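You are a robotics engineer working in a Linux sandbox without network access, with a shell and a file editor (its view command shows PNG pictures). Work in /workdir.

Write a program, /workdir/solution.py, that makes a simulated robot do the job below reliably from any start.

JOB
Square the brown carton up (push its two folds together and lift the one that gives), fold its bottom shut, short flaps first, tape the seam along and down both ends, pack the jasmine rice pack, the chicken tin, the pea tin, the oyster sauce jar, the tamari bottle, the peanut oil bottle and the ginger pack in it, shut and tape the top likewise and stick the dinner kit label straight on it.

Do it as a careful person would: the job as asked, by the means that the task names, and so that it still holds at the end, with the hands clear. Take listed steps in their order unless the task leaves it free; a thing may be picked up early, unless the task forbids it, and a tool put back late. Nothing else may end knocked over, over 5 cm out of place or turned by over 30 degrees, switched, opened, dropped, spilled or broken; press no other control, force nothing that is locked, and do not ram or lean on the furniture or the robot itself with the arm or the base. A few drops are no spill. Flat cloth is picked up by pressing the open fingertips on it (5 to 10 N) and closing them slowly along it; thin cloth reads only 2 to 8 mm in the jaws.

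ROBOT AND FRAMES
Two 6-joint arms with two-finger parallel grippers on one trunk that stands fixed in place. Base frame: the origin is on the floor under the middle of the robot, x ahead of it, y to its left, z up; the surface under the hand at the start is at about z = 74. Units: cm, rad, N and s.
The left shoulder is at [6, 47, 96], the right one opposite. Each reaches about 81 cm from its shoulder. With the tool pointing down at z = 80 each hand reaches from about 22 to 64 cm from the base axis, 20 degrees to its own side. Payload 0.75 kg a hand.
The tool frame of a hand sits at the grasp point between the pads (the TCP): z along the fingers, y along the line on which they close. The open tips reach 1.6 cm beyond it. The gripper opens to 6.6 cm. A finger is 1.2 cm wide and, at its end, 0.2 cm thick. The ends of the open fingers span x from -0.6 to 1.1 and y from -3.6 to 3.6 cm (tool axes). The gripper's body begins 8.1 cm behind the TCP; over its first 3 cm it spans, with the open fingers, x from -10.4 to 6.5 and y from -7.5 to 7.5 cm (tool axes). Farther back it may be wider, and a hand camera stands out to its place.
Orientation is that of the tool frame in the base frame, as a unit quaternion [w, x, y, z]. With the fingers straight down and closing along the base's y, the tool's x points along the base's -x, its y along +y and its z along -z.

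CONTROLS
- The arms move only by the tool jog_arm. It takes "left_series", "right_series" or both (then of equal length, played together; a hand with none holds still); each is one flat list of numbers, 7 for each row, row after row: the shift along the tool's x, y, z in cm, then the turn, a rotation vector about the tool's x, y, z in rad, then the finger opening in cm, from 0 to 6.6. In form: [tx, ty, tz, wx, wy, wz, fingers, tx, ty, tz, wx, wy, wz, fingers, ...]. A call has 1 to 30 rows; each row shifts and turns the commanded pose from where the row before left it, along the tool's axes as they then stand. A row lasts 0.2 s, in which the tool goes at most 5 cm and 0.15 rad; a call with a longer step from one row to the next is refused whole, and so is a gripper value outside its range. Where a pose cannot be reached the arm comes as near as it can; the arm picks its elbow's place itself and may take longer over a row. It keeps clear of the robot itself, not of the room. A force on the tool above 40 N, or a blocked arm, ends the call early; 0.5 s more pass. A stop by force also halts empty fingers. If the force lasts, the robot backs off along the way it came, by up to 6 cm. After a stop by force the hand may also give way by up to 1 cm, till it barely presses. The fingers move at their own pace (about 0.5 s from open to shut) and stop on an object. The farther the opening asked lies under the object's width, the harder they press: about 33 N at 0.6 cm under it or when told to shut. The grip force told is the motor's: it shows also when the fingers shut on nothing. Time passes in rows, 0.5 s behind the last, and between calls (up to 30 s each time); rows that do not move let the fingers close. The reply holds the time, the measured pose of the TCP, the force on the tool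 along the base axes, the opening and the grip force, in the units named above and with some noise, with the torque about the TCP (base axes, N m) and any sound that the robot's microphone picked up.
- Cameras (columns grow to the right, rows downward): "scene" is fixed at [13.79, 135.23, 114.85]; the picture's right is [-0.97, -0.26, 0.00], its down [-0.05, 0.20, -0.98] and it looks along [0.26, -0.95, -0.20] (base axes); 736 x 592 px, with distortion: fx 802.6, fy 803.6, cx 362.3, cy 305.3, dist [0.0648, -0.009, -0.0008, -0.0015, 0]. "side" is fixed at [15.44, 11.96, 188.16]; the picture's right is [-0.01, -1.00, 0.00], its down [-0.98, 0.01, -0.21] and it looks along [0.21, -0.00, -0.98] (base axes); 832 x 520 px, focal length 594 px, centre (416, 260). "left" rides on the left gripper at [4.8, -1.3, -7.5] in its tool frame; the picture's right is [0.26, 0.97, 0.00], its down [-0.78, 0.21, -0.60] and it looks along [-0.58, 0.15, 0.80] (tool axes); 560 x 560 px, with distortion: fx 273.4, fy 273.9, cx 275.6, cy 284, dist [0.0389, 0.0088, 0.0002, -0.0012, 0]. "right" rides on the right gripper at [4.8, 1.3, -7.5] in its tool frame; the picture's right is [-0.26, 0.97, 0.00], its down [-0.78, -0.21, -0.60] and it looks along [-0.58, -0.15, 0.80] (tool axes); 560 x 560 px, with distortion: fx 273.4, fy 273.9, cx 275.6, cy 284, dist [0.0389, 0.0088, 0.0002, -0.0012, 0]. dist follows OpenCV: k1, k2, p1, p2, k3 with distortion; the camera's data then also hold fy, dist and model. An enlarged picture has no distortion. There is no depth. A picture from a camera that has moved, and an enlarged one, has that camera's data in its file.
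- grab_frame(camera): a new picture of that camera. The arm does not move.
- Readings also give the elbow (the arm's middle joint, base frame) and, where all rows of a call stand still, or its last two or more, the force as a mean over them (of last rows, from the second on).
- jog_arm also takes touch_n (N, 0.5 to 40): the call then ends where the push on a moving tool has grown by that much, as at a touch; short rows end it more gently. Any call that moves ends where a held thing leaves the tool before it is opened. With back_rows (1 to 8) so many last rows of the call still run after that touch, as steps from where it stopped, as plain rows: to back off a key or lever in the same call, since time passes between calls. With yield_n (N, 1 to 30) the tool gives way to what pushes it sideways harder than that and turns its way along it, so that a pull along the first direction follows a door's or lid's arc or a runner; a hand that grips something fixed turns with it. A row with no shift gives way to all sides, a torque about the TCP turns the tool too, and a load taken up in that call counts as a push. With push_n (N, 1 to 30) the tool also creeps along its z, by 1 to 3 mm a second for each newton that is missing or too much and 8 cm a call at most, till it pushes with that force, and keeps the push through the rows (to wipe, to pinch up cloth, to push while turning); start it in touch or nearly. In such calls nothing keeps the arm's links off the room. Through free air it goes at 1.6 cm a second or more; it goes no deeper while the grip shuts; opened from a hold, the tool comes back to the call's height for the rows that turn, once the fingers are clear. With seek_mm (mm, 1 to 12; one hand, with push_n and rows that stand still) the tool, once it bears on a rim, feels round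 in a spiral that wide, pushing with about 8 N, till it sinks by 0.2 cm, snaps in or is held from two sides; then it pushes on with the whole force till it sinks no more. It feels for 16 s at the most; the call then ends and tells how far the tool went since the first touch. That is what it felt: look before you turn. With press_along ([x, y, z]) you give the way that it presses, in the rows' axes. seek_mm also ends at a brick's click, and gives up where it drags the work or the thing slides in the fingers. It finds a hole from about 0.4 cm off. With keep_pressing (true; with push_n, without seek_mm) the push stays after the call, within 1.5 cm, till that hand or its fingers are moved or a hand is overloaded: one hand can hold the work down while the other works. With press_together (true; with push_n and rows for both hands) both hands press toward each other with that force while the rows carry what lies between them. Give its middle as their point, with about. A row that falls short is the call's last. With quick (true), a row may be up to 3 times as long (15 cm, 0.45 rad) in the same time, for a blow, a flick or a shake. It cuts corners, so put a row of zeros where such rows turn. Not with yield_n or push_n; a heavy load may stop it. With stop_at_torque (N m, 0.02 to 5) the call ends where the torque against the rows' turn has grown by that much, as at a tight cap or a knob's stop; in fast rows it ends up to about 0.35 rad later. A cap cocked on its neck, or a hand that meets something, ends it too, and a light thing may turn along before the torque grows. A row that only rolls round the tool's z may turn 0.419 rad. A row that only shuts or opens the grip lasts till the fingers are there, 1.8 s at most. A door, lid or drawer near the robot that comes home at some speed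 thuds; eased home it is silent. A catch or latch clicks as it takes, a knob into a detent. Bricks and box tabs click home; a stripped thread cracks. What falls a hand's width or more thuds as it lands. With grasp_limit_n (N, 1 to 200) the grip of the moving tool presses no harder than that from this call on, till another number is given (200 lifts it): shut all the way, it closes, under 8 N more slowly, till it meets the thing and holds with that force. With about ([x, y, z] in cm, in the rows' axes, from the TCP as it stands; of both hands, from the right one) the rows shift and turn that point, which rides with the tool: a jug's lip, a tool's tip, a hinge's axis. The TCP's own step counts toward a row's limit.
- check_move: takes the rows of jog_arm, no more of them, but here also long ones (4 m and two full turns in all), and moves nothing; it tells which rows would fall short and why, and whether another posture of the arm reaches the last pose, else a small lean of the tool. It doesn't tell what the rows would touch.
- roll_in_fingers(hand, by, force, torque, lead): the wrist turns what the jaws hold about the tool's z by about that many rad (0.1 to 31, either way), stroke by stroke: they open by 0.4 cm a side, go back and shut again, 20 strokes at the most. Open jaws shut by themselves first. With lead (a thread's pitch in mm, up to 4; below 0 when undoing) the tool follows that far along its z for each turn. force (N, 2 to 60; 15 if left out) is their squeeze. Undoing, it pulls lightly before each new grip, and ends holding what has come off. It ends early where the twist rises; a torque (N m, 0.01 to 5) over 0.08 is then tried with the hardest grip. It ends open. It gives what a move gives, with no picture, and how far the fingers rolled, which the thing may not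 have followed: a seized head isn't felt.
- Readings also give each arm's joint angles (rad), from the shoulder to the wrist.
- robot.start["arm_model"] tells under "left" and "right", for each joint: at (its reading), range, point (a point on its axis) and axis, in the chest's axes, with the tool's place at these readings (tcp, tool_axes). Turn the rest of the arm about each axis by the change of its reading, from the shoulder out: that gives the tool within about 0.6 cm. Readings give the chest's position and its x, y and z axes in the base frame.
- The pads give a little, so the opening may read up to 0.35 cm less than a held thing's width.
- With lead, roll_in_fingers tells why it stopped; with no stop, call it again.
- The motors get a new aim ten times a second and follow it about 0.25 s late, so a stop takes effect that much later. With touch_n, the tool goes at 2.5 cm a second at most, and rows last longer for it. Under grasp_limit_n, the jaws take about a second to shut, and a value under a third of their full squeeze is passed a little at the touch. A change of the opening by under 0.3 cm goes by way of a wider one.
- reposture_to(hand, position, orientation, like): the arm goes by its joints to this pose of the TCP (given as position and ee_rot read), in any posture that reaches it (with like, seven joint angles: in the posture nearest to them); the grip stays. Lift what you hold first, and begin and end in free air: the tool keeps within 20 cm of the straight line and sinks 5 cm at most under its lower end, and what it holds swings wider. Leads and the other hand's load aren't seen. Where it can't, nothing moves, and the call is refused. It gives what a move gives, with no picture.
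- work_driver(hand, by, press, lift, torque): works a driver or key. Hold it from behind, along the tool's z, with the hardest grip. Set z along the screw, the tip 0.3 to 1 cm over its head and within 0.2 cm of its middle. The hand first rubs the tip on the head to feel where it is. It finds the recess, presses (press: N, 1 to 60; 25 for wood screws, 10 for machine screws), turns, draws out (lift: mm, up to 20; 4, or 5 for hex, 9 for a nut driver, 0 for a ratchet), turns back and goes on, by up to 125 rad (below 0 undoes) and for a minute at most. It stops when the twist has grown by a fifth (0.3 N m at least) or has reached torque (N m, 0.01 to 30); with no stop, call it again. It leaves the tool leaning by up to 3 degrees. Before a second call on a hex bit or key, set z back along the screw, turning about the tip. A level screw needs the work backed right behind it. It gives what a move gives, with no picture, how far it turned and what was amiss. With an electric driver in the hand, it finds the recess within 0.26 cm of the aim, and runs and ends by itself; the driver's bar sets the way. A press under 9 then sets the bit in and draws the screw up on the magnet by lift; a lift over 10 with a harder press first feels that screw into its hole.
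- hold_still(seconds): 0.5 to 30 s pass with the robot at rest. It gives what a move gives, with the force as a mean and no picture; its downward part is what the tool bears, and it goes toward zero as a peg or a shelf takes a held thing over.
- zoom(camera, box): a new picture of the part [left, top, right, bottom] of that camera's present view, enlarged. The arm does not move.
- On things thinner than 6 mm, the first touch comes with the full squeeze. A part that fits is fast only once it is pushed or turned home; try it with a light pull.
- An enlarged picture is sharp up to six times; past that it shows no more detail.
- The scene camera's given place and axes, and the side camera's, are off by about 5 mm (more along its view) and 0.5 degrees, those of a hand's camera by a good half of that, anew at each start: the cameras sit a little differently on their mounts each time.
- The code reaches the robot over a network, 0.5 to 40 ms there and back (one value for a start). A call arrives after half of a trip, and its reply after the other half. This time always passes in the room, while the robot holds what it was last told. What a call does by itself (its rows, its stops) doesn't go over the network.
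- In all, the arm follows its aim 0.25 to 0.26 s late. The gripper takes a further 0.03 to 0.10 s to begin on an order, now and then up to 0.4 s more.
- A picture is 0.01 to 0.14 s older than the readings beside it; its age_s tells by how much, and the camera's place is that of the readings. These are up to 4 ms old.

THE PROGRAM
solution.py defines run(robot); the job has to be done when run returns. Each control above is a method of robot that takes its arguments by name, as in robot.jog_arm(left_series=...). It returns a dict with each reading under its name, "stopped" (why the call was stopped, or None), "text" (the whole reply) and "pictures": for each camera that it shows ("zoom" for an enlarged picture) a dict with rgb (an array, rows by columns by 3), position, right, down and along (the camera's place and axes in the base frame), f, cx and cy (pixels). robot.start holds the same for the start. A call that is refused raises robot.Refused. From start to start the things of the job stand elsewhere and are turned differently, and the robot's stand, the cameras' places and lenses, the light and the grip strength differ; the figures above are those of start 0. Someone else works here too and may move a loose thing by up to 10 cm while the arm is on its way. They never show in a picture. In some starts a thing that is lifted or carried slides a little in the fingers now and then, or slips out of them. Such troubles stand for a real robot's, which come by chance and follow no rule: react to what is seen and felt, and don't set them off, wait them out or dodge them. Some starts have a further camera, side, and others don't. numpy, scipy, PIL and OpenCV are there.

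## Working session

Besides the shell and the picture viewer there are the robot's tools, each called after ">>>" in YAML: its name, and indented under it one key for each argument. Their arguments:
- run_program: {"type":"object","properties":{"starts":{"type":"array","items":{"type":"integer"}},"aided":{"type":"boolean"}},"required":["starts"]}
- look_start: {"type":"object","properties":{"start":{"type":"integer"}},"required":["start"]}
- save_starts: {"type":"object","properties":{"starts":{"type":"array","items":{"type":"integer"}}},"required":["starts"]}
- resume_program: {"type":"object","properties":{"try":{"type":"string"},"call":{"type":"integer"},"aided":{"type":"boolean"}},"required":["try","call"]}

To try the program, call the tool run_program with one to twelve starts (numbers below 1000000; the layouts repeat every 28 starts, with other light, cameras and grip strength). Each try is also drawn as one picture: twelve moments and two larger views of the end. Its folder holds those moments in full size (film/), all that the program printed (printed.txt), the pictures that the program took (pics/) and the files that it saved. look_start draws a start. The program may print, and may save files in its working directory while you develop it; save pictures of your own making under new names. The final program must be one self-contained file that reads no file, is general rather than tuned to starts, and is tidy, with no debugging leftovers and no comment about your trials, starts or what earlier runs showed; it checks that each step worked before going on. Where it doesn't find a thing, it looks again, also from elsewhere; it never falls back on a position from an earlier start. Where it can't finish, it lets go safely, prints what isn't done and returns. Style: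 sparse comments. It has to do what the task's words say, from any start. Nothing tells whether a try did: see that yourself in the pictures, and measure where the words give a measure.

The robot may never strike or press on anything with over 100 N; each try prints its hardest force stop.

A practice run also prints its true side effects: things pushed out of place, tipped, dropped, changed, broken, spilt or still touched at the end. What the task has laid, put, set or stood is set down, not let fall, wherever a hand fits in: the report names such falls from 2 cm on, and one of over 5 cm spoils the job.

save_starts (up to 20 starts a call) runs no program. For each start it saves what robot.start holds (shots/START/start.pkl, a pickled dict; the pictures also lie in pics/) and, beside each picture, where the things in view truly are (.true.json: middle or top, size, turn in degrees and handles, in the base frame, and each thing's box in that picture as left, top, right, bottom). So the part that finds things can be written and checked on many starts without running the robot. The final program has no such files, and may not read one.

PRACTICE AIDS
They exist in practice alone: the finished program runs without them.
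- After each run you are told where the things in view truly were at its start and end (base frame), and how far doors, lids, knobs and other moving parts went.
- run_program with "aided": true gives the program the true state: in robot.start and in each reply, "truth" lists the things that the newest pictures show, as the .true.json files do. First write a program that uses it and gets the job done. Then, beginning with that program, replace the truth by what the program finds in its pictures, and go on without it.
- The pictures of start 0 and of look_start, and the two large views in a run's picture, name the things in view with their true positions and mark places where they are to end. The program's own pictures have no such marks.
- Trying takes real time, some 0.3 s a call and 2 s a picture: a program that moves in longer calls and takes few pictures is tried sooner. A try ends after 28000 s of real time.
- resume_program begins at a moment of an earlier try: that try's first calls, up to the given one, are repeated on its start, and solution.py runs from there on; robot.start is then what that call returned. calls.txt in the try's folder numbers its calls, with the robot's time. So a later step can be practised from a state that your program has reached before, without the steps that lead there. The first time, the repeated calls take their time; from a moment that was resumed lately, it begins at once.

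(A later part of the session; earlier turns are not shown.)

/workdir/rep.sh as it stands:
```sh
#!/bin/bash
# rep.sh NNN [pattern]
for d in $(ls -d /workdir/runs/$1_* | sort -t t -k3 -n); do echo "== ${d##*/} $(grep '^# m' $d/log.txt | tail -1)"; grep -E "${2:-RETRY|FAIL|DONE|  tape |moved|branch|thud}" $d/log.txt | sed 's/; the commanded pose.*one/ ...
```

>>> run_program:
  starts: [28,30,31,32,33,34,35,36,37,44,46,48]
  aided: true

```text
start 28: the program ran to its end; ended at 615 s after 366 calls; force stops 6, the hardest at 40 N; side effects: kit gun is still touched; picture: runs/076_start28/film.png
truly, at the start (base frame, cm): brown carton middle [46.1, 5.3, 74.2], turned -102.0 degrees; jasmine rice pack middle [48.1, 43.9, 78.4], turned 143.0 degrees; brown carton inside top [41.2, 6.3, 82.3], turned -102.0 degrees; chicken tin middle [65.9, 17.2, 77.0], turned 174.0 degrees; pea tin middle [61.0, 39.1, 77.7], turned -65.0 degrees; oyster sauce jar middle [46.7, 30.9, 77.3], turned 89.0 degrees; tamari bottle middle [32.0, 35.0, 78.5], turned 75.0 degrees; peanut oil bottle middle [53.4, 33.2, 78.0], turned -109.0 degrees; ginger pack middle [60.7, 28.2, 77.0], turned -103.0 degrees; dinner kit label middle [69.4, -31.3, 81.5], turned -110.0 degrees; brown carton back bottom flap middle [33.3, -8.3, 75.1], turned to 0.0 degrees (shut 90.0, open 0.0); brown carton right bottom flap middle [33.1, -11.4, 74.5], turned to -0.0 degrees (shut 90.0, open 0.0); brown carton front bottom flap middle [36.6, 7.3, 74.2], turned to 0.0 degrees (shut 90.0, open 0.0); brown carton back wall middle [42.8, -10.3, 75.1], turned to 178.0 degrees (shut 90.0, open 0.0); brown carton left bottom flap middle [37.6, 10.2, 74.8], turned to 0.0 degrees (shut 90.0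, open 0.0); brown carton left wall middle [46.7, 8.3, 74.8], turned to 2.0 degrees (shut 90.0, open 0.0)
truly, at the end (base frame, cm): brown carton middle [45.8, 5.2, 87.6], turned 144.0 degrees; jasmine rice pack middle [30.1, 50.3, 78.4], turned -172.0 degrees; brown carton inside top [41.0, -1.5, 92.6], turned 144.0 degrees; chicken tin middle [39.2, 50.4, 77.0], turned -32.0 degrees; pea tin middle [61.0, 39.1, 77.7], turned -65.0 degrees; oyster sauce jar middle [46.5, 50.5, 77.3], turned 117.0 degrees; tamari bottle middle [32.0, 35.0, 78.5], turned 75.0 degrees; peanut oil bottle middle [54.2, 50.6, 78.0], turned -86.0 degrees; ginger pack middle [30.0, 42.8, 77.0], turned -9.0 degrees; dinner kit label middle [69.4, -31.3, 81.5], turned -110.0 degrees; brown carton right bottom flap middle [35.6, 2.6, 92.6], turned to 92.5 degrees (shut 90.0, open 0.0); brown carton front bottom flap middle [43.4, 1.8, 93.2], turned to 90.3 degrees (shut 90.0, open 0.0); red tape gun middle [66.6, -19.7, 91.1], turned 147.0 degrees; brown carton back bottom flap middle [39.1, -5.2, 93.2], turned to 90.2 degrees (shut 90.0, open 0.0); brown carton right wall middle [32.2, 4.9, 87.6], turned to 92.0 degrees (shut 90.0, open 0.0); brown carton left bottom flap middle [47.0, -5.9, 92.8], turned to 90.5 degrees (shut 90.0, open 0.0)
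truly, parts that move: brown carton back bottom flap turns from 90 (shut) to 0 (open) degrees: 0 at the start, -7.6 to 90.3 on the way, 90.2 at the end; brown carton right bottom flap turns from 90 (shut) to 0 (open) degrees: -0 at the start, -1.5 to 153 on the way, 92.5 at the end; brown carton front bottom flap turns from 90 (shut) to 0 (open) degrees: 0 at the start, -3 to 90.4 on the way, 90.3 at the end; brown carton back wall turns from 90 (shut) to 0 (open) degrees: 178 at the start, 87.7 to 178 on the way, 88 at the end; brown carton left bottom flap turns from 90 (shut) to 0 (open) degrees: 0 at the start, -4.1 to 149.4 on the way, 90.5 at the end; brown carton left wall turns from 90 (shut) to 0 (open) degrees: 2 at the start, 2 to 135 on the way, 92 at the end; brown carton left top flap turns from 90 (shut) to 0 (open) degrees: 0 at the start, 0 to 0 on the way, 0 at the end; brown carton front top flap turns from 90 (shut) to 0 (open) degrees: 0 at the start, 0 to 0 on the way, 0 at the end
a hand is held up

start 30: the program ran to its end; ended at 1068 s after 623 calls; force stops 0; side effects: none; picture: runs/076_start30/film.png
truly, at the start (base frame, cm): brown carton middle [49.7, -7.0, 74.2], turned -90.0 degrees; jasmine rice pack middle [54.8, 23.5, 78.4], turned -67.0 degrees; brown carton inside top [44.7, -7.0, 82.3], turned -90.0 degrees; chicken tin middle [70.1, 18.9, 77.0], turned -10.0 degrees; pea tin middle [49.0, 8.4, 77.7], turned 118.0 degrees; oyster sauce jar middle [66.9, 28.2, 77.3], turned -22.0 degrees; tamari bottle middle [44.9, 18.6, 78.5], turned 179.0 degrees; peanut oil bottle middle [47.7, 34.2, 78.0], turned -124.0 degrees; ginger pack middle [57.0, 33.1, 77.0], turned 48.0 degrees; dinner kit label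 middle [71.7, -46.0, 81.5], turned -90.0 degrees; brown carton back bottom flap middle [40.1, -23.0, 75.1], turned to 0.0 degrees (shut 90.0, open 0.0); brown carton front bottom flap middle [40.1, -7.0, 74.2], turned to 0.0 degrees (shut 90.0, open 0.0); brown carton left bottom flap middle [40.5, -4.0, 74.8], turned to 0.0 degrees (shut 90.0, open 0.0); brown carton right bottom flap middle [40.5, -26.0, 74.5], turned to -0.0 degrees (shut 90.0, open 0.0); brown carton back wall middle [49.7, -23.0, 75.1], turned to 178.0 degrees (shut 90.0, open 0.0); brown carton left wall middle [49.7, -4.0, 74.8], turned to 2.0 degrees (shut 90.0, open 0.0)
truly, at the end (base frame, cm): brown carton middle [44.9, 5.4, 79.7], turned -31.0 degrees; jasmine rice pack middle [33.0, 0.4, 79.1], turned -31.0 degrees; brown carton inside top [40.7, -1.6, 74.8], turned -31.0 degrees; chicken tin middle [47.1, -2.5, 77.7], turned 7.0 degrees; pea tin middle [44.6, -8.2, 78.4], turned 46.0 degrees; oyster sauce jar middle [40.9, -2.8, 77.8], turned -25.0 degrees; tamari bottle middle [36.2, 5.4, 79.2], turned -164.0 degrees; peanut oil bottle middle [37.0, -5.5, 78.3], turned -172.0 degrees; ginger pack middle [41.7, 3.1, 77.3], turned -121.0 degrees; dinner kit label middle [38.0, -4.9, 85.5], turned -121.0 degrees; knob bezel middle [46.7, 48.7, 74.4], turned -90.0 degrees; red tape gun middle [51.1, -48.9, 76.9], turned 7.0 degrees; knob bezel middle [46.7, 56.7, 74.4], turned -90.0 degrees; stove knob middle [54.7, 49.2, 75.4], turned -60.0 degrees; stove knob middle [54.7, 56.7, 75.4], turned -120.0 degrees; burner head middle [46.7, 65.3, 75.2], turned -125.0 degrees
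truly, parts that move: brown carton back bottom flap turns from 90 (shut) to 0 (open) degrees: 0 at the start, -5.3 to 90.4 on the way, 90 at the end; brown carton front bottom flap turns from 90 (shut) to 0 (open) degrees: 0 at the start, -2.4 to 90.4 on the way, 90 at the end; brown carton left bottom flap turns from 90 (shut) to 0 (open) degrees: 0 at the start, -3.1 to 148.8 on the way, 89.7 at the end; brown carton right bottom flap turns from 90 (shut) to 0 (open) degrees: -0 at the start, -2.2 to 153.7 on the way, 89.8 at the end; brown carton back wall turns from 90 (shut) to 0 (open) degrees: 178 at the start, 87.1 to 178 on the way, 87.9 at the end; brown carton left wall turns from 90 (shut) to 0 (open) degrees: 2 at the start, 2 to 135 on the way, 92.1 at the end; brown carton right wall turns from 90 (shut) to 0 (open) degrees: 2 at the start, 2 to 135 on the way, 92.1 at the end; brown carton back top flap turns from 90 (shut) to 0 (open) degrees: 0 at the start, -112.1 to 90.3 on the way, 90.2 at the end

start 31: the program ran to its end; ended at 1109 s after 672 calls; force stops 0; side effects: none; picture: runs/076_start31/film.png
truly, at the start (base frame, cm): brown carton middle [45.2, -3.2, 74.2], turned -85.0 degrees; jasmine rice pack middle [32.3, 29.1, 78.4], turned 124.0 degrees; brown carton inside top [40.3, -3.6, 82.3], turned -85.0 degrees; chicken tin middle [34.4, 16.8, 77.0], turned 97.0 degrees; pea tin middle [44.2, 26.3, 77.7], turned 137.0 degrees; oyster sauce jar middle [61.2, 18.0, 77.3], turned 109.0 degrees; tamari bottle middle [55.9, 35.0, 78.5], turned 18.0 degrees; peanut oil bottle middle [43.9, 35.5, 78.0], turned 144.0 degrees; ginger pack middle [53.5, 25.4, 77.0], turned -131.0 degrees; dinner kit label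 middle [70.6, -29.9, 81.5], turned -113.0 degrees; brown carton left bottom flap middle [35.8, -0.9, 74.8], turned to 0.0 degrees (shut 90.0, open 0.0); brown carton front bottom flap middle [35.6, -4.0, 74.2], turned to 0.0 degrees (shut 90.0, open 0.0); brown carton left wall middle [45.0, -0.2, 74.8], turned to 2.0 degrees (shut 90.0, open 0.0); brown carton back bottom flap middle [37.0, -19.9, 75.1], turned to 0.0 degrees (shut 90.0, open 0.0); brown carton back wall middle [46.6, -19.1, 75.1], turned to 178.0 degrees (shut 90.0, open 0.0); brown carton right bottom flap middle [37.6, -22.9, 74.5], turned to -0.0 degrees (shut 90.0, open 0.0)
truly, at the end (base frame, cm): brown carton middle [43.5, 5.7, 79.7], turned -32.0 degrees; jasmine rice pack middle [31.5, 0.9, 79.1], turned 148.0 degrees; chicken tin middle [45.8, -1.6, 77.7], turned -165.0 degrees; pea tin middle [42.8, -7.6, 78.4], turned -112.0 degrees; oyster sauce jar middle [39.7, -2.5, 77.8], turned 110.0 degrees; tamari bottle middle [34.9, 5.8, 79.2], turned 15.0 degrees; peanut oil bottle middle [35.3, -5.0, 78.3], turned 103.0 degrees; ginger pack middle [40.3, 3.3, 77.5], turned -123.0 degrees; dinner kit label middle [36.5, -4.3, 85.5], turned -122.0 degrees; red tape gun middle [47.0, -37.7, 76.9], turned 26.0 degrees; stove knob middle [49.7, 59.2, 75.4], turned -60.0 degrees; knob bezel middle [41.7, 66.7, 74.4], turned -90.0 degrees; igniter cap middle [57.2, 59.2, 75.5], turned -90.0 degrees; brown carton back top flap middle [36.5, -4.5, 85.3], turned to 90.2 degrees (shut 90.0, open 0.0); brown carton back wall middle [34.4, -7.9, 79.7], turned to 88.1 degrees (shut 90.0, open 0.0); stove knob middle [49.7, 66.7, 75.4], turned -120.0 degrees
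truly, parts that move: brown carton left bottom flap turns from 90 (shut) to 0 (open) degrees: 0 at the start, -3 to 149.7 on the way, 89.7 at the end; brown carton front bottom flap turns from 90 (shut) to 0 (open) degrees: 0 at the start, -1.9 to 90.4 on the way, 90 at the end; brown carton left wall turns from 90 (shut) to 0 (open) degrees: 2 at the start, 2 to 135 on the way, 91.9 at the end; brown carton back bottom flap turns from 90 (shut) to 0 (open) degrees: 0 at the start, -7.1 to 90.4 on the way, 90 at the end; brown carton back wall turns from 90 (shut) to 0 (open) degrees: 178 at the start, 86.8 to 178 on the way, 88.1 at the end; brown carton right bottom flap turns from 90 (shut) to 0 (open) degrees: -0 at the start, -1.1 to 153.9 on the way, 89.7 at the end; brown carton right wall turns from 90 (shut) to 0 (open) degrees: 2 at the start, 2 to 135 on the way, 91.9 at the end; brown carton left top flap turns from 90 (shut) to 0 (open) degrees: 0 at the start, -118.7 to 99.8 on the way, 89.9 at the end

start 32: the program ran to its end; ended at 1062 s after 629 calls; force stops 0; side effects: none; picture: runs/076_start32/film.png
truly, at the start (base frame, cm): brown carton middle [44.7, 13.0, 74.2], turned -90.0 degrees; jasmine rice pack middle [61.6, 50.4, 78.4], turned -43.0 degrees; brown carton inside top [39.7, 13.0, 82.3], turned -90.0 degrees; chicken tin middle [53.0, 29.6, 77.0], turned -158.0 degrees; pea tin middle [35.5, 29.0, 77.7], turned -3.0 degrees; oyster sauce jar middle [32.7, 40.2, 77.3], turned 85.0 degrees; tamari bottle middle [63.8, 40.1, 78.5], turned 74.0 degrees; peanut oil bottle middle [62.8, 27.7, 78.0], turned 22.0 degrees; ginger pack middle [29.8, 46.9, 77.0], turned 35.0 degrees; dinner kit label middle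 [66.7, -26.0, 81.5], turned -90.0 degrees; brown carton back bottom flap middle [35.1, -3.0, 75.1], turned to 0.0 degrees (shut 90.0, open 0.0); brown carton right bottom flap middle [35.5, -6.0, 74.5], turned to -0.0 degrees (shut 90.0, open 0.0); brown carton back wall middle [44.7, -3.0, 75.1], turned to 178.0 degrees (shut 90.0, open 0.0); brown carton right wall middle [44.7, -6.0, 74.5], turned to 2.0 degrees (shut 90.0, open 0.0); brown carton front bottom flap middle [35.1, 13.0, 74.2], turned to 0.0 degrees (shut 90.0, open 0.0); brown carton left bottom flap middle [35.5, 16.0, 74.8], turned to 0.0 degrees (shut 90.0, open 0.0)
truly, at the end (base frame, cm): brown carton middle [43.7, 5.4, 79.7], turned -33.0 degrees; jasmine rice pack middle [31.4, 0.8, 79.1], turned -32.0 degrees; brown carton inside top [39.3, -1.5, 74.8], turned -33.0 degrees; chicken tin middle [46.3, -2.0, 77.7], turned 178.0 degrees; pea tin middle [43.3, -8.5, 78.4], turned -16.0 degrees; oyster sauce jar middle [39.6, -2.6, 77.8], turned 129.0 degrees; tamari bottle middle [34.8, 5.6, 79.2], turned 63.0 degrees; peanut oil bottle middle [35.4, -5.4, 78.3], turned -30.0 degrees; ginger pack middle [40.4, 3.1, 77.3], turned -122.0 degrees; dinner kit label middle [36.8, -4.3, 85.5], turned -122.0 degrees; red tape gun middle [47.4, -28.5, 76.9], turned 9.0 degrees; knob bezel middle [41.7, 68.7, 74.4], turned -90.0 degrees; brown carton back top flap middle [36.6, -4.6, 85.3], turned to 90.2 degrees (shut 90.0, open 0.0); brown carton back wall middle [34.4, -8.1, 79.7], turned to 87.9 degrees (shut 90.0, open 0.0)
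truly, parts that move: brown carton back bottom flap turns from 90 (shut) to 0 (open) degrees: 0 at the start, -5.7 to 90.5 on the way, 90 at the end; brown carton right bottom flap turns from 90 (shut) to 0 (open) degrees: -0 at the start, -2 to 151.4 on the way, 89.7 at the end; brown carton back wall turns from 90 (shut) to 0 (open) degrees: 178 at the start, 87.7 to 178 on the way, 87.9 at the end; brown carton right wall turns from 90 (shut) to 0 (open) degrees: 2 at the start, 2 to 135 on the way, 92.1 at the end; brown carton front bottom flap turns from 90 (shut) to 0 (open) degrees: 0 at the start, -1.3 to 90.4 on the way, 90 at the end; brown carton left bottom flap turns from 90 (shut) to 0 (open) degrees: 0 at the start, -4.5 to 152.5 on the way, 89.7 at the end; brown carton left wall turns from 90 (shut) to 0 (open) degrees: 2 at the start, 2 to 135 on the way, 92.1 at the end; brown carton left top flap turns from 90 (shut) to 0 (open) degrees: 0 at the start, -114.2 to 95 on the way, 89.9 at the end

start 33: the program ran to its end; ended at 484 s after 287 calls; force stops 5, the hardest at 40 N; side effects: kit carton back bottom is still touched; kit carton front bottom is still touched; kit gun is still touched; picture: runs/076_start33/film.png
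truly, at the start (base frame, cm): brown carton middle [42.8, -0.5, 74.2], turned -79.0 degrees; jasmine rice pack middle [49.5, 31.5, 78.4], turned -140.0 degrees; brown carton inside top [38.0, -1.5, 82.3], turned -79.0 degrees; chicken tin middle [64.7, 34.2, 77.0], turned -167.0 degrees; pea tin middle [35.6, 26.0, 77.7], turned 38.0 degrees; oyster sauce jar middle [32.6, 16.4, 77.3], turned -161.0 degrees; tamari bottle middle [45.0, 22.2, 78.5], turned -144.0 degrees; peanut oil bottle middle [50.6, 42.1, 78.0], turned -126.0 degrees; ginger pack middle [37.9, 40.5, 77.0], turned 23.0 degrees; dinner kit label middle [76.2, -34.4, 81.5], turned -107.0 degrees; brown carton left bottom flap middle [33.2, 0.6, 74.8], turned to 0.0 degrees (shut 90.0, open 0.0); brown carton front bottom flap middle [33.4, -2.4, 74.2], turned to 0.0 degrees (shut 90.0, open 0.0); brown carton left wall middle [42.2, 2.4, 74.8], turned to 2.0 degrees (shut 90.0, open 0.0); brown carton back bottom flap middle [36.6, -18.1, 75.1], turned to 0.0 degrees (shut 90.0, open 0.0); brown carton back wall middle [46.0, -16.2, 75.1], turned to 178.0 degrees (shut 90.0, open 0.0); brown carton left top flap middle [51.3, 4.3, 74.8], turned to 0.0 degrees (shut 90.0, open 0.0)
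truly, at the end (base frame, cm): brown carton middle [42.2, 6.1, 87.6], turned 154.0 degrees; jasmine rice pack middle [29.9, 44.8, 78.4], turned 177.0 degrees; brown carton inside top [38.7, -1.2, 92.6], turned 154.0 degrees; chicken tin middle [64.7, 34.2, 77.0], turned -167.0 degrees; pea tin middle [57.2, 44.7, 77.7], turned 65.0 degrees; oyster sauce jar middle [29.7, 37.2, 77.3], turned -175.0 degrees; tamari bottle middle [60.0, 39.1, 78.5], turned -121.0 degrees; peanut oil bottle middle [36.3, 44.7, 78.0], turned 40.0 degrees; ginger pack middle [53.3, 32.9, 77.0], turned 165.0 degrees; dinner kit label middle [76.2, -34.4, 81.5], turned -107.0 degrees; brown carton right bottom flap middle [32.3, 1.8, 92.6], turned to 92.9 degrees (shut 90.0, open 0.0); red tape gun middle [65.5, -14.0, 92.7], turned 155.0 degrees; brown carton front bottom flap middle [40.5, 2.5, 93.7], turned to 83.5 degrees (shut 90.0, open 0.0); brown carton back bottom flap middle [36.9, -5.0, 93.6], turned to 84.5 degrees (shut 90.0, open 0.0); brown carton right wall middle [28.6, 3.6, 87.6], turned to 90.1 degrees (shut 90.0, open 0.0); brown carton back wall middle [35.2, -8.6, 87.6], turned to 89.9 degrees (shut 90.0, open 0.0)
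truly, parts that move: brown carton left bottom flap turns from 90 (shut) to 0 (open) degrees: 0 at the start, -3.2 to 149 on the way, 90.8 at the end; brown carton front bottom flap turns from 90 (shut) to 0 (open) degrees: 0 at the start, -2.8 to 90.4 on the way, 83.5 at the end; brown carton left wall turns from 90 (shut) to 0 (open) degrees: 2 at the start, 2 to 135 on the way, 92.3 at the end; brown carton back bottom flap turns from 90 (shut) to 0 (open) degrees: 0 at the start, -5.7 to 90.3 on the way, 84.5 at the end; brown carton back wall turns from 90 (shut) to 0 (open) degrees: 178 at the start, 86.9 to 178 on the way, 89.9 at the end; brown carton left top flap turns from 90 (shut) to 0 (open) degrees: 0 at the start, 0 to 0 on the way, 0 at the end; brown carton front top flap turns from 90 (shut) to 0 (open) degrees: 0 at the start, 0 to 0.4 on the way, 0.4 at the end; brown carton right wall turns from 90 (shut) to 0 (open) degrees: 2 at the start, 2 to 135 on the way, 90.1 at the end
a hand is held up

start 34: the program ran to its end; ended at 1090 s after 644 calls; force stops 0; side effects: none; picture: runs/076_start34/film.png
truly, at the start (base frame, cm): brown carton middle [47.7, -1.5, 74.2], turned -97.0 degrees; jasmine rice pack middle [61.2, 33.9, 78.4], turned 84.0 degrees; brown carton inside top [42.8, -0.9, 82.3], turned -97.0 degrees; chicken tin middle [62.9, 16.3, 77.0], turned -8.0 degrees; pea tin middle [43.9, 30.1, 77.7], turned 3.0 degrees; oyster sauce jar middle [39.8, 18.7, 77.3], turned -5.0 degrees; tamari bottle middle [53.1, 26.5, 78.5], turned -163.0 degrees; peanut oil bottle middle [33.0, 30.6, 78.0], turned 175.0 degrees; ginger pack middle [38.7, 40.8, 77.0], turned 10.0 degrees; dinner kit label middle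 [72.6, -29.9, 81.5], turned -62.0 degrees; brown carton back bottom flap middle [36.2, -16.2, 75.1], turned to 0.0 degrees (shut 90.0, open 0.0); brown carton front bottom flap middle [38.1, -0.3, 74.2], turned to 0.0 degrees (shut 90.0, open 0.0); brown carton left bottom flap middle [38.9, 2.6, 74.8], turned to 0.0 degrees (shut 90.0, open 0.0); brown carton right bottom flap middle [36.3, -19.2, 74.5], turned to -0.0 degrees (shut 90.0, open 0.0); brown carton back wall middle [45.8, -17.3, 75.1], turned to 178.0 degrees (shut 90.0, open 0.0); brown carton left wall middle [48.1, 1.5, 74.8], turned to 2.0 degrees (shut 90.0, open 0.0)
truly, at the end (base frame, cm): brown carton middle [43.3, 5.9, 79.7], turned -31.0 degrees; jasmine rice pack middle [31.6, 0.8, 79.1], turned 149.0 degrees; brown carton inside top [39.1, -1.1, 74.8], turned -31.0 degrees; chicken tin middle [45.9, -1.6, 77.7], turned 149.0 degrees; pea tin middle [43.2, -8.0, 78.4], turned -87.0 degrees; oyster sauce jar middle [39.4, -2.4, 77.8], turned 5.0 degrees; tamari bottle middle [34.4, 5.8, 79.2], turned -154.0 degrees; peanut oil bottle middle [35.3, -4.9, 78.3], turned 152.0 degrees; ginger pack middle [40.1, 3.5, 77.3], turned -121.0 degrees; dinner kit label middle [36.1, -4.5, 85.5], turned -122.0 degrees; red tape gun middle [44.7, -41.8, 76.9], turned 7.0 degrees; stove knob middle [49.7, 59.2, 75.4], turned -60.0 degrees; igniter cap middle [57.2, 59.2, 75.5], turned -90.0 degrees; stove knob middle [49.7, 66.7, 75.4], turned -120.0 degrees; brown carton back top flap middle [36.4, -4.3, 85.3], turned to 90.2 degrees (shut 90.0, open 0.0); brown carton back wall middle [34.3, -7.7, 79.7], turned to 88.0 degrees (shut 90.0, open 0.0)
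truly, parts that move: brown carton back bottom flap turns from 90 (shut) to 0 (open) degrees: 0 at the start, -6.6 to 90.4 on the way, 90 at the end; brown carton front bottom flap turns from 90 (shut) to 0 (open) degrees: 0 at the start, -2.3 to 90.4 on the way, 90 at the end; brown carton left bottom flap turns from 90 (shut) to 0 (open) degrees: 0 at the start, -3.1 to 152.3 on the way, 89.7 at the end; brown carton right bottom flap turns from 90 (shut) to 0 (open) degrees: -0 at the start, -0.8 to 153.3 on the way, 89.7 at the end; brown carton back wall turns from 90 (shut) to 0 (open) degrees: 178 at the start, 86.2 to 178 on the way, 88 at the end; brown carton left wall turns from 90 (shut) to 0 (open) degrees: 2 at the start, 2 to 135 on the way, 92 at the end; brown carton left top flap turns from 90 (shut) to 0 (open) degrees: 0 at the start, -118.5 to 98.7 on the way, 89.9 at the end; brown carton back top flap turns from 90 (shut) to 0 (open) degrees: 0 at the start, -117.3 to 90.3 on the way, 90.2 at the end

start 35: the program ran to its end; ended at 1090 s after 662 calls; force stops 0; side effects: none; picture: runs/076_start35/film.png
truly, at the start (base frame, cm): brown carton middle [31.4, -13.7, 74.2], turned -82.0 degrees; jasmine rice pack middle [41.8, 15.8, 78.4], turned -72.0 degrees; brown carton inside top [26.5, -14.4, 82.3], turned -82.0 degrees; chicken tin middle [48.7, 25.0, 77.0], turned -36.0 degrees; pea tin middle [52.9, 5.0, 77.7], turned 32.0 degrees; oyster sauce jar middle [55.2, 16.2, 77.3], turned 0.0 degrees; tamari bottle middle [44.6, 6.5, 78.5], turned -63.0 degrees; peanut oil bottle middle [59.1, 27.7, 78.0], turned 60.0 degrees; ginger pack middle [31.9, 16.5, 77.0], turned -57.0 degrees; dinner kit label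 middle [68.5, -42.1, 81.5], turned -113.0 degrees; burner head middle [36.7, 60.3, 75.2], turned -125.0 degrees; flame ring middle [45.4, 69.0, 74.6], turned -90.0 degrees; flame ring middle [45.4, 60.3, 74.6], turned -90.0 degrees; brown carton left wall middle [31.0, -10.8, 74.8], turned to 2.0 degrees (shut 90.0, open 0.0); brown carton left bottom flap middle [21.8, -12.0, 74.8], turned to 0.0 degrees (shut 90.0, open 0.0); brown carton left top flap middle [40.1, -9.5, 74.8], turned to 0.0 degrees (shut 90.0, open 0.0)
truly, at the end (base frame, cm): brown carton middle [45.1, 5.1, 79.7], turned -31.0 degrees; jasmine rice pack middle [33.8, -0.2, 79.1], turned -31.0 degrees; brown carton inside top [40.8, -1.9, 74.8], turned -31.0 degrees; chicken tin middle [46.9, -2.8, 77.7], turned 42.0 degrees; pea tin middle [45.0, -8.3, 78.4], turned 179.0 degrees; oyster sauce jar middle [41.5, -3.0, 77.8], turned 17.0 degrees; tamari bottle middle [36.4, 5.1, 79.2], turned -44.0 degrees; peanut oil bottle middle [37.2, -5.7, 78.3], turned -12.0 degrees; ginger pack middle [42.2, 2.5, 77.3], turned 60.0 degrees; dinner kit label middle [38.0, -5.0, 85.5], turned -121.0 degrees; knob bezel middle [36.7, 43.7, 74.4], turned -90.0 degrees; red tape gun middle [44.9, -51.1, 76.9], turned -11.0 degrees; stove knob middle [44.7, 44.2, 75.4], turned -60.0 degrees; knob bezel middle [36.7, 51.7, 74.4], turned -90.0 degrees; stove knob middle [44.7, 51.7, 75.4], turned -120.0 degrees; igniter cap middle [52.2, 44.2, 75.5], turned -90.0 degrees
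truly, parts that move: brown carton left wall turns from 90 (shut) to 0 (open) degrees: 2 at the start, 2 to 135 on the way, 91.4 at the end; brown carton left bottom flap turns from 90 (shut) to 0 (open) degrees: 0 at the start, -3.7 to 153.2 on the way, 89.7 at the end; brown carton left top flap turns from 90 (shut) to 0 (open) degrees: 0 at the start, -117.8 to 97.3 on the way, 89.9 at the end; brown carton front bottom flap turns from 90 (shut) to 0 (open) degrees: 0 at the start, -1.5 to 90.4 on the way, 90 at the end; brown carton right wall turns from 90 (shut) to 0 (open) degrees: 2 at the start, 2 to 135 on the way, 91.4 at the end; brown carton back wall turns from 90 (shut) to 0 (open) degrees: 178 at the start, 84.4 to 178 on the way, 88.6 at the end; brown carton right bottom flap turns from 90 (shut) to 0 (open) degrees: -0 at the start, -1 to 148.2 on the way, 89.7 at the end; brown carton back bottom flap turns from 90 (shut) to 0 (open) degrees: 0 at the start, -5 to 90.4 on the way, 90 at the end

start 36: the program ran to its end; ended at 1059 s after 631 calls; force stops 0; side effects: none; picture: runs/076_start36/film.png
truly, at the start (base frame, cm): brown carton middle [45.7, 2.4, 74.2], turned -88.0 degrees; jasmine rice pack middle [36.3, 42.6, 78.4], turned 129.0 degrees; brown carton inside top [40.7, 2.2, 82.3], turned -88.0 degrees; chicken tin middle [44.3, 22.6, 77.0], turned -81.0 degrees; pea tin middle [45.7, 31.3, 77.7], turned 81.0 degrees; oyster sauce jar middle [37.2, 31.0, 77.3], turned -149.0 degrees; tamari bottle middle [63.2, 31.7, 78.5], turned 43.0 degrees; peanut oil bottle middle [53.1, 31.0, 78.0], turned 31.0 degrees; ginger pack middle [28.6, 30.3, 77.0], turned -58.0 degrees; dinner kit label middle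 [75.2, -33.0, 81.5], turned -116.0 degrees; brown carton back bottom flap middle [36.6, -13.9, 75.1], turned to 0.0 degrees (shut 90.0, open 0.0); brown carton front bottom flap middle [36.0, 2.1, 74.2], turned to 0.0 degrees (shut 90.0, open 0.0); brown carton left bottom flap middle [36.3, 5.1, 74.8], turned to 0.0 degrees (shut 90.0, open 0.0); brown carton back wall middle [46.2, -13.6, 75.1], turned to 178.0 degrees (shut 90.0, open 0.0); brown carton left wall middle [45.6, 5.4, 74.8], turned to 2.0 degrees (shut 90.0, open 0.0); brown carton back top flap middle [55.8, -13.3, 75.1], turned to 0.0 degrees (shut 90.0, open 0.0)
truly, at the end (base frame, cm): brown carton middle [44.0, 6.0, 79.7], turned -32.0 degrees; jasmine rice pack middle [32.2, 1.3, 79.1], turned 149.0 degrees; chicken tin middle [46.8, -1.2, 77.7], turned 18.0 degrees; pea tin middle [43.8, -7.7, 78.4], turned 59.0 degrees; oyster sauce jar middle [40.0, -1.9, 77.8], turned -145.0 degrees; tamari bottle middle [35.2, 6.2, 79.2], turned 33.0 degrees; peanut oil bottle middle [36.5, -4.6, 78.3], turned 63.0 degrees; ginger pack middle [40.9, 4.0, 77.3], turned -122.0 degrees; dinner kit label middle [37.1, -3.9, 85.5], turned -122.0 degrees; red tape gun middle [47.7, -40.7, 76.9], turned -9.0 degrees; knob bezel middle [41.7, 58.7, 74.4], turned -90.0 degrees; stove knob middle [49.7, 59.2, 75.4], turned -60.0 degrees; igniter cap middle [57.2, 59.2, 75.5], turned -90.0 degrees; stove knob middle [49.7, 66.7, 75.4], turned -120.0 degrees; brown carton back top flap middle [37.1, -4.1, 85.3], turned to 90.2 degrees (shut 90.0, open 0.0); brown carton back wall middle [35.0, -7.6, 79.7], turned to 88.0 degrees (shut 90.0, open 0.0)
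truly, parts that move: brown carton back bottom flap turns from 90 (shut) to 0 (open) degrees: 0 at the start, -6.1 to 90.4 on the way, 90 at the end; brown carton front bottom flap turns from 90 (shut) to 0 (open) degrees: 0 at the start, -2 to 90.4 on the way, 90 at the end; brown carton left bottom flap turns from 90 (shut) to 0 (open) degrees: 0 at the start, -3.9 to 153.4 on the way, 89.7 at the end; brown carton back wall turns from 90 (shut) to 0 (open) degrees: 178 at the start, 86.8 to 178 on the way, 88 at the end; brown carton left wall turns from 90 (shut) to 0 (open) degrees: 2 at the start, 2 to 135 on the way, 92 at the end; brown carton back top flap turns from 90 (shut) to 0 (open) degrees: 0 at the start, -116.8 to 90.5 on the way, 90.2 at the end; brown carton left top flap turns from 90 (shut) to 0 (open) degrees: 0 at the start, -115.5 to 98.6 on the way, 89.9 at the end; brown carton front top flap turns from 90 (shut) to 0 (open) degrees: 0 at the start, -109.5 to 90.3 on the way, 90.2 at the end

start 37: the program ran to its end; ended at 1070 s after 643 calls; force stops 0; side effects: none; picture: runs/076_start37/film.png
truly, at the start (base frame, cm): brown carton middle [37.5, -6.5, 74.2], turned -72.0 degrees; jasmine rice pack middle [54.2, 27.5, 78.4], turned -95.0 degrees; brown carton inside top [32.8, -8.0, 82.3], turned -72.0 degrees; chicken tin middle [32.6, 24.9, 77.0], turned 120.0 degrees; pea tin middle [66.4, 31.6, 77.7], turned -157.0 degrees; oyster sauce jar middle [38.2, 12.6, 77.3], turned 178.0 degrees; tamari bottle middle [59.8, 9.7, 78.5], turned 167.0 degrees; peanut oil bottle middle [40.6, 23.1, 78.0], turned 67.0 degrees; ginger pack middle [51.5, 12.5, 77.0], turned 1.0 degrees; dinner kit label middle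 [71.7, -42.1, 81.5], turned -125.0 degrees; brown carton left bottom flap middle [27.8, -6.5, 74.8], turned to 0.0 degrees (shut 90.0, open 0.0); brown carton front bottom flap middle [28.4, -9.5, 74.2], turned to 0.0 degrees (shut 90.0, open 0.0); brown carton left wall middle [36.6, -3.6, 74.8], turned to 2.0 degrees (shut 90.0, open 0.0); brown carton back bottom flap middle [33.4, -24.7, 75.1], turned to 0.0 degrees (shut 90.0, open 0.0); brown carton back wall middle [42.5, -21.7, 75.1], turned to 178.0 degrees (shut 90.0, open 0.0); brown carton left top flap middle [45.4, -0.7, 74.8], turned to 0.0 degrees (shut 90.0, open 0.0)
truly, at the end (base frame, cm): brown carton middle [44.5, 5.2, 79.7], turned -32.0 degrees; jasmine rice pack middle [32.7, 0.2, 79.1], turned -32.0 degrees; brown carton inside top [40.1, -1.7, 74.8], turned -32.0 degrees; chicken tin middle [46.7, -2.5, 77.7], turned 117.0 degrees; pea tin middle [44.0, -8.5, 78.4], turned 145.0 degrees; oyster sauce jar middle [40.6, -2.9, 77.8], turned -115.0 degrees; tamari bottle middle [35.8, 5.3, 79.2], turned -155.0 degrees; peanut oil bottle middle [36.4, -5.4, 78.3], turned 5.0 degrees; ginger pack middle [41.3, 3.1, 77.3], turned 58.0 degrees; dinner kit label middle [37.2, -4.2, 85.5], turned -121.0 degrees; knob bezel middle [41.7, 48.7, 74.4], turned -90.0 degrees; red tape gun middle [48.7, -49.9, 76.9], turned -4.0 degrees; stove knob middle [49.7, 49.2, 75.4], turned -60.0 degrees; knob bezel middle [41.7, 56.7, 74.4], turned -90.0 degrees; stove knob middle [49.7, 56.7, 75.4], turned -120.0 degrees; igniter cap middle [57.2, 49.2, 75.5], turned -90.0 degrees
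truly, parts that move: brown carton left bottom flap turns from 90 (shut) to 0 (open) degrees: 0 at the start, -3.7 to 152.8 on the way, 89.7 at the end; brown carton front bottom flap turns from 90 (shut) to 0 (open) degrees: 0 at the start, -3.6 to 90.4 on the way, 90 at the end; brown carton left wall turns from 90 (shut) to 0 (open) degrees: 2 at the start, 2 to 135 on the way, 92.1 at the end; brown carton back bottom flap turns from 90 (shut) to 0 (open) degrees: 0 at the start, -6.4 to 90.4 on the way, 90 at the end; brown carton back wall turns from 90 (shut) to 0 (open) degrees: 178 at the start, 85.4 to 178 on the way, 87.9 at the end; brown carton left top flap turns from 90 (shut) to 0 (open) degrees: 0 at the start, -121.6 to 99.7 on the way, 89.9 at the end; brown carton front top flap turns from 90 (shut) to 0 (open) degrees: 0 at the start, -114.3 to 90.3 on the way, 90.2 at the end; brown carton back top flap turns from 90 (shut) to 0 (open) degrees: 0 at the start, -115 to 90.3 on the way, 90.2 at the end

start 44: the program ran to its end; ended at 655 s after 398 calls; force stops 6, the hardest at 40 N; side effects: kit gun is still touched; picture: runs/076_start44/film.png
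truly, at the start (base frame, cm): brown carton middle [30.1, -13.0, 74.2], turned -83.0 degrees; jasmine rice pack middle [61.4, -10.8, 78.4], turned -49.0 degrees; brown carton inside top [25.1, -13.6, 82.3], turned -83.0 degrees; chicken tin middle [33.2, 16.0, 77.0], turned 112.0 degrees; pea tin middle [55.3, 13.7, 77.7], turned -7.0 degrees; oyster sauce jar middle [47.0, 5.0, 77.3], turned 41.0 degrees; tamari bottle middle [42.9, 13.9, 78.5], turned 45.0 degrees; peanut oil bottle middle [30.8, 28.2, 78.0], turned -54.0 degrees; ginger pack middle [37.3, 5.3, 77.0], turned -71.0 degrees; dinner kit label middle [72.0, -46.7, 81.5], turned -88.0 degrees; brown carton back top flap middle [41.5, -27.8, 75.1], turned to 0.0 degrees (shut 90.0, open 0.0); brown carton back wall middle [31.9, -28.9, 75.1], turned to 178.0 degrees (shut 90.0, open 0.0); brown carton front top flap middle [39.6, -11.9, 74.2], turned to 0.0 degrees (shut 90.0, open 0.0); brown carton left top flap middle [38.9, -8.9, 74.8], turned to 0.0 degrees (shut 90.0, open 0.0); brown carton left wall middle [29.7, -10.0, 74.8], turned to 2.0 degrees (shut 90.0, open 0.0); brown carton back bottom flap middle [22.3, -30.0, 75.1], turned to 0.0 degrees (shut 90.0, open 0.0)
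truly, at the end (base frame, cm): brown carton middle [45.4, 5.1, 87.6], turned 149.0 degrees; jasmine rice pack middle [23.9, 14.4, 78.4], turned 120.0 degrees; brown carton inside top [41.3, -2.0, 92.6], turned 149.0 degrees; chicken tin middle [37.1, 30.3, 77.0], turned 132.0 degrees; pea tin middle [55.0, 30.5, 77.7], turned 3.0 degrees; oyster sauce jar middle [25.1, 30.3, 77.3], turned 76.0 degrees; tamari bottle middle [25.1, 22.6, 78.5], turned 39.0 degrees; peanut oil bottle middle [30.8, 28.2, 78.0], turned -54.0 degrees; ginger pack middle [34.2, 22.8, 77.0], turned -42.0 degrees; dinner kit label middle [72.0, -46.7, 81.5], turned -88.0 degrees; brown carton right bottom flap middle [35.2, 1.6, 92.8], turned to 90.9 degrees (shut 90.0, open 0.0); brown carton front bottom flap middle [43.4, 1.6, 93.2], turned to 90.3 degrees (shut 90.0, open 0.0); brown carton back bottom flap middle [39.2, -5.6, 93.2], turned to 90.2 degrees (shut 90.0, open 0.0); red tape gun middle [67.3, -19.0, 93.7], turned 151.0 degrees; brown carton right wall middle [31.7, 3.7, 87.6], turned to 90.2 degrees (shut 90.0, open 0.0); brown carton left bottom flap middle [47.4, -5.6, 92.7], turned to 91.2 degrees (shut 90.0, open 0.0)
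truly, parts that move: brown carton back top flap turns from 90 (shut) to 0 (open) degrees: 0 at the start, 0 to 0 on the way, 0 at the end; brown carton back wall turns from 90 (shut) to 0 (open) degrees: 178 at the start, 85.6 to 178 on the way, 89.8 at the end; brown carton front top flap turns from 90 (shut) to 0 (open) degrees: 0 at the start, 0 to 0.2 on the way, 0.2 at the end; brown carton left top flap turns from 90 (shut) to 0 (open) degrees: 0 at the start, 0 to 0 on the way, 0 at the end; brown carton left wall turns from 90 (shut) to 0 (open) degrees: 2 at the start, 2 to 135 on the way, 90.2 at the end; brown carton back bottom flap turns from 90 (shut) to 0 (open) degrees: 0 at the start, -3.1 to 90.4 on the way, 90.2 at the end; brown carton left bottom flap turns from 90 (shut) to 0 (open) degrees: 0 at the start, -3.3 to 151.6 on the way, 91.2 at the end; brown carton front bottom flap turns from 90 (shut) to 0 (open) degrees: 0 at the start, -1.5 to 90.4 on the way, 90.3 at the end
a hand is held up

start 46: the program ran to its end; ended at 1098 s after 653 calls; force stops 1, the hardest at 40 N; side effects: none; picture: runs/076_start46/film.png
truly, at the start (base frame, cm): brown carton middle [36.6, -3.6, 74.2], turned -102.0 degrees; jasmine rice pack middle [48.7, 23.3, 78.4], turned -121.0 degrees; brown carton inside top [31.8, -2.6, 82.3], turned -102.0 degrees; chicken tin middle [32.8, 34.2, 77.0], turned 180.0 degrees; pea tin middle [30.1, 16.3, 77.7], turned -29.0 degrees; oyster sauce jar middle [36.8, 24.9, 77.3], turned -37.0 degrees; tamari bottle middle [47.8, 31.4, 78.5], turned 67.0 degrees; peanut oil bottle middle [58.5, 31.3, 78.0], turned -38.0 degrees; ginger pack middle [46.2, 12.4, 77.0], turned -73.0 degrees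; dinner kit label middle [67.0, -43.1, 81.5], turned -86.0 degrees; brown carton left bottom flap middle [28.2, 1.2, 74.8], turned to 0.0 degrees (shut 90.0, open 0.0); brown carton front bottom flap middle [27.2, -1.6, 74.2], turned to 0.0 degrees (shut 90.0, open 0.0); brown carton left wall middle [37.3, -0.7, 74.8], turned to 2.0 degrees (shut 90.0, open 0.0); brown carton back bottom flap middle [23.9, -17.3, 75.1], turned to 0.0 degrees (shut 90.0, open 0.0); brown carton back wall middle [33.3, -19.3, 75.1], turned to 178.0 degrees (shut 90.0, open 0.0); brown carton right bottom flap middle [23.6, -20.3, 74.5], turned to -0.0 degrees (shut 90.0, open 0.0)
truly, at the end (base frame, cm): brown carton middle [42.5, 6.2, 79.7], turned -31.0 degrees; jasmine rice pack middle [30.9, 1.2, 79.1], turned 150.0 degrees; chicken tin middle [44.5, -1.5, 77.7], turned 158.0 degrees; pea tin middle [42.0, -7.4, 78.4], turned -11.0 degrees; oyster sauce jar middle [38.4, -2.0, 77.8], turned 9.0 degrees; tamari bottle middle [33.4, 6.1, 79.2], turned 65.0 degrees; peanut oil bottle middle [34.5, -4.6, 78.3], turned -112.0 degrees; ginger pack middle [39.2, 3.6, 77.3], turned 59.0 degrees; dinner kit label middle [35.8, -4.0, 85.5], turned -121.0 degrees; red tape gun middle [41.7, -47.2, 76.9], turned 3.0 degrees; knob bezel middle [36.7, 53.7, 74.4], turned -90.0 degrees; stove knob middle [44.7, 54.2, 75.4], turned -60.0 degrees; knob bezel middle [36.7, 61.7, 74.4], turned -90.0 degrees; igniter cap middle [52.2, 54.2, 75.5], turned -90.0 degrees; stove knob middle [44.7, 61.7, 75.4], turned -120.0 degrees; battery middle [52.7, 61.7, 76.9], turned -90.0 degrees
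truly, parts that move: brown carton left bottom flap turns from 90 (shut) to 0 (open) degrees: 0 at the start, -3.3 to 151.3 on the way, 89.7 at the end; brown carton front bottom flap turns from 90 (shut) to 0 (open) degrees: 0 at the start, -1.5 to 90.4 on the way, 90 at the end; brown carton left wall turns from 90 (shut) to 0 (open) degrees: 2 at the start, 2 to 135 on the way, 92.2 at the end; brown carton back bottom flap turns from 90 (shut) to 0 (open) degrees: 0 at the start, -6.2 to 90.4 on the way, 90 at the end; brown carton back wall turns from 90 (shut) to 0 (open) degrees: 178 at the start, 84.1 to 178 on the way, 87.8 at the end; brown carton right bottom flap turns from 90 (shut) to 0 (open) degrees: -0 at the start, -2.8 to 153.8 on the way, 89.8 at the end; brown carton right top flap turns from 90 (shut) to 0 (open) degrees: -0 at the start, -115.9 to 98.5 on the way, 90 at the end; brown carton right wall turns from 90 (shut) to 0 (open) degrees: 2 at the start, 2 to 135 on the way, 92.2 at the end

start 48: the program ran to its end; ended at 482 s after 274 calls; force stops 6, the hardest at 40 N; side effects: kit carton back bottom is still touched; kit carton front bottom is still touched; kit gun is still touched; picture: runs/076_start48/film.png
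truly, at the start (base frame, cm): brown carton middle [39.7, 8.0, 74.2], turned -90.0 degrees; jasmine rice pack middle [58.8, 29.3, 78.4], turned -133.0 degrees; brown carton inside top [34.7, 8.0, 82.3], turned -90.0 degrees; chicken tin middle [58.4, 9.9, 77.0], turned 156.0 degrees; pea tin middle [57.4, 47.0, 77.7], turned 44.0 degrees; oyster sauce jar middle [32.5, 31.1, 77.3], turned 40.0 degrees; tamari bottle middle [41.8, 33.1, 78.5], turned -3.0 degrees; peanut oil bottle middle [44.5, 50.3, 78.0], turned 162.0 degrees; ginger pack middle [23.9, 29.5, 77.0], turned -174.0 degrees; dinner kit label middle [61.7, -31.0, 81.5], turned -90.0 degrees; brown carton back wall middle [39.7, -8.0, 75.1], turned to 178.0 degrees (shut 90.0, open 0.0); brown carton back bottom flap middle [30.1, -8.0, 75.1], turned to 0.0 degrees (shut 90.0, open 0.0); brown carton front bottom flap middle [30.1, 8.0, 74.2], turned to 0.0 degrees (shut 90.0, open 0.0); brown carton back top flap middle [49.3, -8.0, 75.1], turned to 0.0 degrees (shut 90.0, open 0.0); brown carton left wall middle [39.7, 11.0, 74.8], turned to 2.0 degrees (shut 90.0, open 0.0); brown carton left bottom flap middle [30.5, 11.0, 74.8], turned to 0.0 degrees (shut 90.0, open 0.0)
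truly, at the end (base frame, cm): brown carton middle [44.2, 6.2, 87.6], turned 156.0 degrees; jasmine rice pack middle [25.1, 49.7, 78.4], turned -171.0 degrees; brown carton inside top [40.9, -1.3, 92.6], turned 156.0 degrees; chicken tin middle [34.1, 49.8, 77.0], turned -40.0 degrees; pea tin middle [57.4, 47.0, 77.7], turned 44.0 degrees; oyster sauce jar middle [25.1, 42.1, 77.3], turned -119.0 degrees; tamari bottle middle [50.7, 49.8, 78.5], turned 25.0 degrees; peanut oil bottle middle [44.5, 50.3, 78.0], turned 162.0 degrees; ginger pack middle [23.9, 29.5, 77.0], turned -174.0 degrees; dinner kit label middle [61.7, -31.0, 81.5], turned -90.0 degrees; brown carton right bottom flap middle [34.7, 1.7, 92.6], turned to 92.5 degrees (shut 90.0, open 0.0); red tape gun middle [66.8, -12.2, 98.5], turned 157.0 degrees; brown carton front bottom flap middle [42.6, 2.5, 94.0], turned to 79.2 degrees (shut 90.0, open 0.0); brown carton back bottom flap middle [39.6, -5.3, 93.8], turned to 81.2 degrees (shut 90.0, open 0.0); brown carton right wall middle [30.9, 3.2, 87.6], turned to 91.8 degrees (shut 90.0, open 0.0); brown carton back wall middle [37.9, -8.9, 87.6], turned to 88.2 degrees (shut 90.0, open 0.0)
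truly, parts that move: brown carton back wall turns from 90 (shut) to 0 (open) degrees: 178 at the start, 87.7 to 178 on the way, 88.2 at the end; brown carton back bottom flap turns from 90 (shut) to 0 (open) degrees: 0 at the start, -6.4 to 90.3 on the way, 81.2 at the end; brown carton front bottom flap turns from 90 (shut) to 0 (open) degrees: 0 at the start, -1.5 to 90.3 on the way, 79.2 at the end; brown carton back top flap turns from 90 (shut) to 0 (open) degrees: 0 at the start, 0 to 0 on the way, 0 at the end; brown carton left wall turns from 90 (shut) to 0 (open) degrees: 2 at the start, 2 to 135 on the way, 92.3 at the end; brown carton left bottom flap turns from 90 (shut) to 0 (open) degrees: 0 at the start, -4.1 to 148.2 on the way, 90.5 at the end; brown carton left top flap turns from 90 (shut) to 0 (open) degrees: 0 at the start, 0 to 0 on the way, 0 at the end; brown carton front top flap turns from 90 (shut) to 0 (open) degrees: 0 at the start, 0 to 0.1 on the way, 0.1 at the end
a hand is held up
```

```bash
cd /workdir; ./rep.sh 076 "RETRY|FAIL|DONE|  tape |moved|thud|flaps [0-9]+ False"
```

```text
== 076_start28 # m7 call 240 t 408 real 757 fold the bottom
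  tape 327 [1.0, 0.78, 0.0]
  sight 338 q0.86 moved 1.0 tape(-0.7,-0.1)-1
FAIL 7 tape the bottom Trouble('a hand is held up') [('swing', 1731), ('move', 519), ('move', 675), ('follow', 652), ('tries', 26)]
== 076_start30 # m21 call 623 t 1068 real 2143 stick the label on
  tape 284 [1.0, 0.78, 1.0]
  tape 570 [1.0, 1.0, 1.0]
DONE
== 076_start31 # m21 call 672 t 1110 real 2305 stick the label on
  tape 337 [1.0, 1.0, 1.0]
  tape 622 [1.0, 1.0, 1.0]
DONE
== 076_start32 # m21 call 629 t 1062 real 2188 stick the label on
  sight 100 q0.23 moved inf pea (-0.7,0.4)
  tape 294 [1.0, 1.0, 1.0]
  tape 580 [1.0, 1.0, 1.0]
DONE
== 076_start33 # m7 call 257 t 438 real 814 fold the bottom
  sight 152 q0.53 moved 1.2 ging(0.9,-1.1)1
FAIL 7 tape the bottom Trouble('a hand is held up') [('swing', 1731), ('move', 519), ('move', 675), ('follow', 652), ('tries', 26)]
== 076_start34 # m21 call 644 t 1090 real 2205 stick the label on
  tape 296 [1.0, 1.0, 1.0]
  sight 409 q0.13 moved inf oyst(-0.2,0.4)
  tape 593 [1.0, 1.0, 1.0]
DONE
== 076_start35 # m21 call 662 t 1090 real 2224 stick the label on
  tape 324 [1.0, 0.89, 1.0]
  sight 359 q0.84 moved 1.2 jasm(-0.1,0.0)-1
  tape 613 [1.0, 1.0, 1.0]
DONE
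== 076_start36 # m21 call 631 t 1059 real 2169 stick the label on
  tape 296 [1.0, 1.0, 1.0]
  tape 582 [1.0, 1.0, 1.0]
DONE
== 076_start37 # m21 call 643 t 1070 real 2176 stick the label on
  tape 311 [0.95, 0.78, 1.0]
  tape 594 [1.0, 1.0, 1.0]
DONE
== 076_start44 # m7 call 272 t 450 real 860 fold the bottom
  sight 163 q0.53 moved 1.5 jasm(-0.7,-1.1)1
  tape 361 [1.0, 1.0, 0.0]
FAIL 7 tape the bottom Trouble('a hand is held up') [('swing', 1731), ('move', 519), ('move', 675), ('follow', 652), ('tries', 26)]
== 076_start46 # m21 call 653 t 1098 real 2221 stick the label on
  tape 317 [1.0, 0.78, 1.0]
  tape 603 [1.0, 0.89, 1.0]
DONE
== 076_start48 # m7 call 241 t 433 real 794 fold the bottom
  flaps 226 False [-25, -30, -15, -16, 16] S=92 bb=90 fb=90 lb=90 rb=93
FAIL 7 tape the bottom Trouble('a hand is held up') [('swing', 1731), ('move', 519), ('move', 675), ('follow', 652), ('tries', 26)]
```

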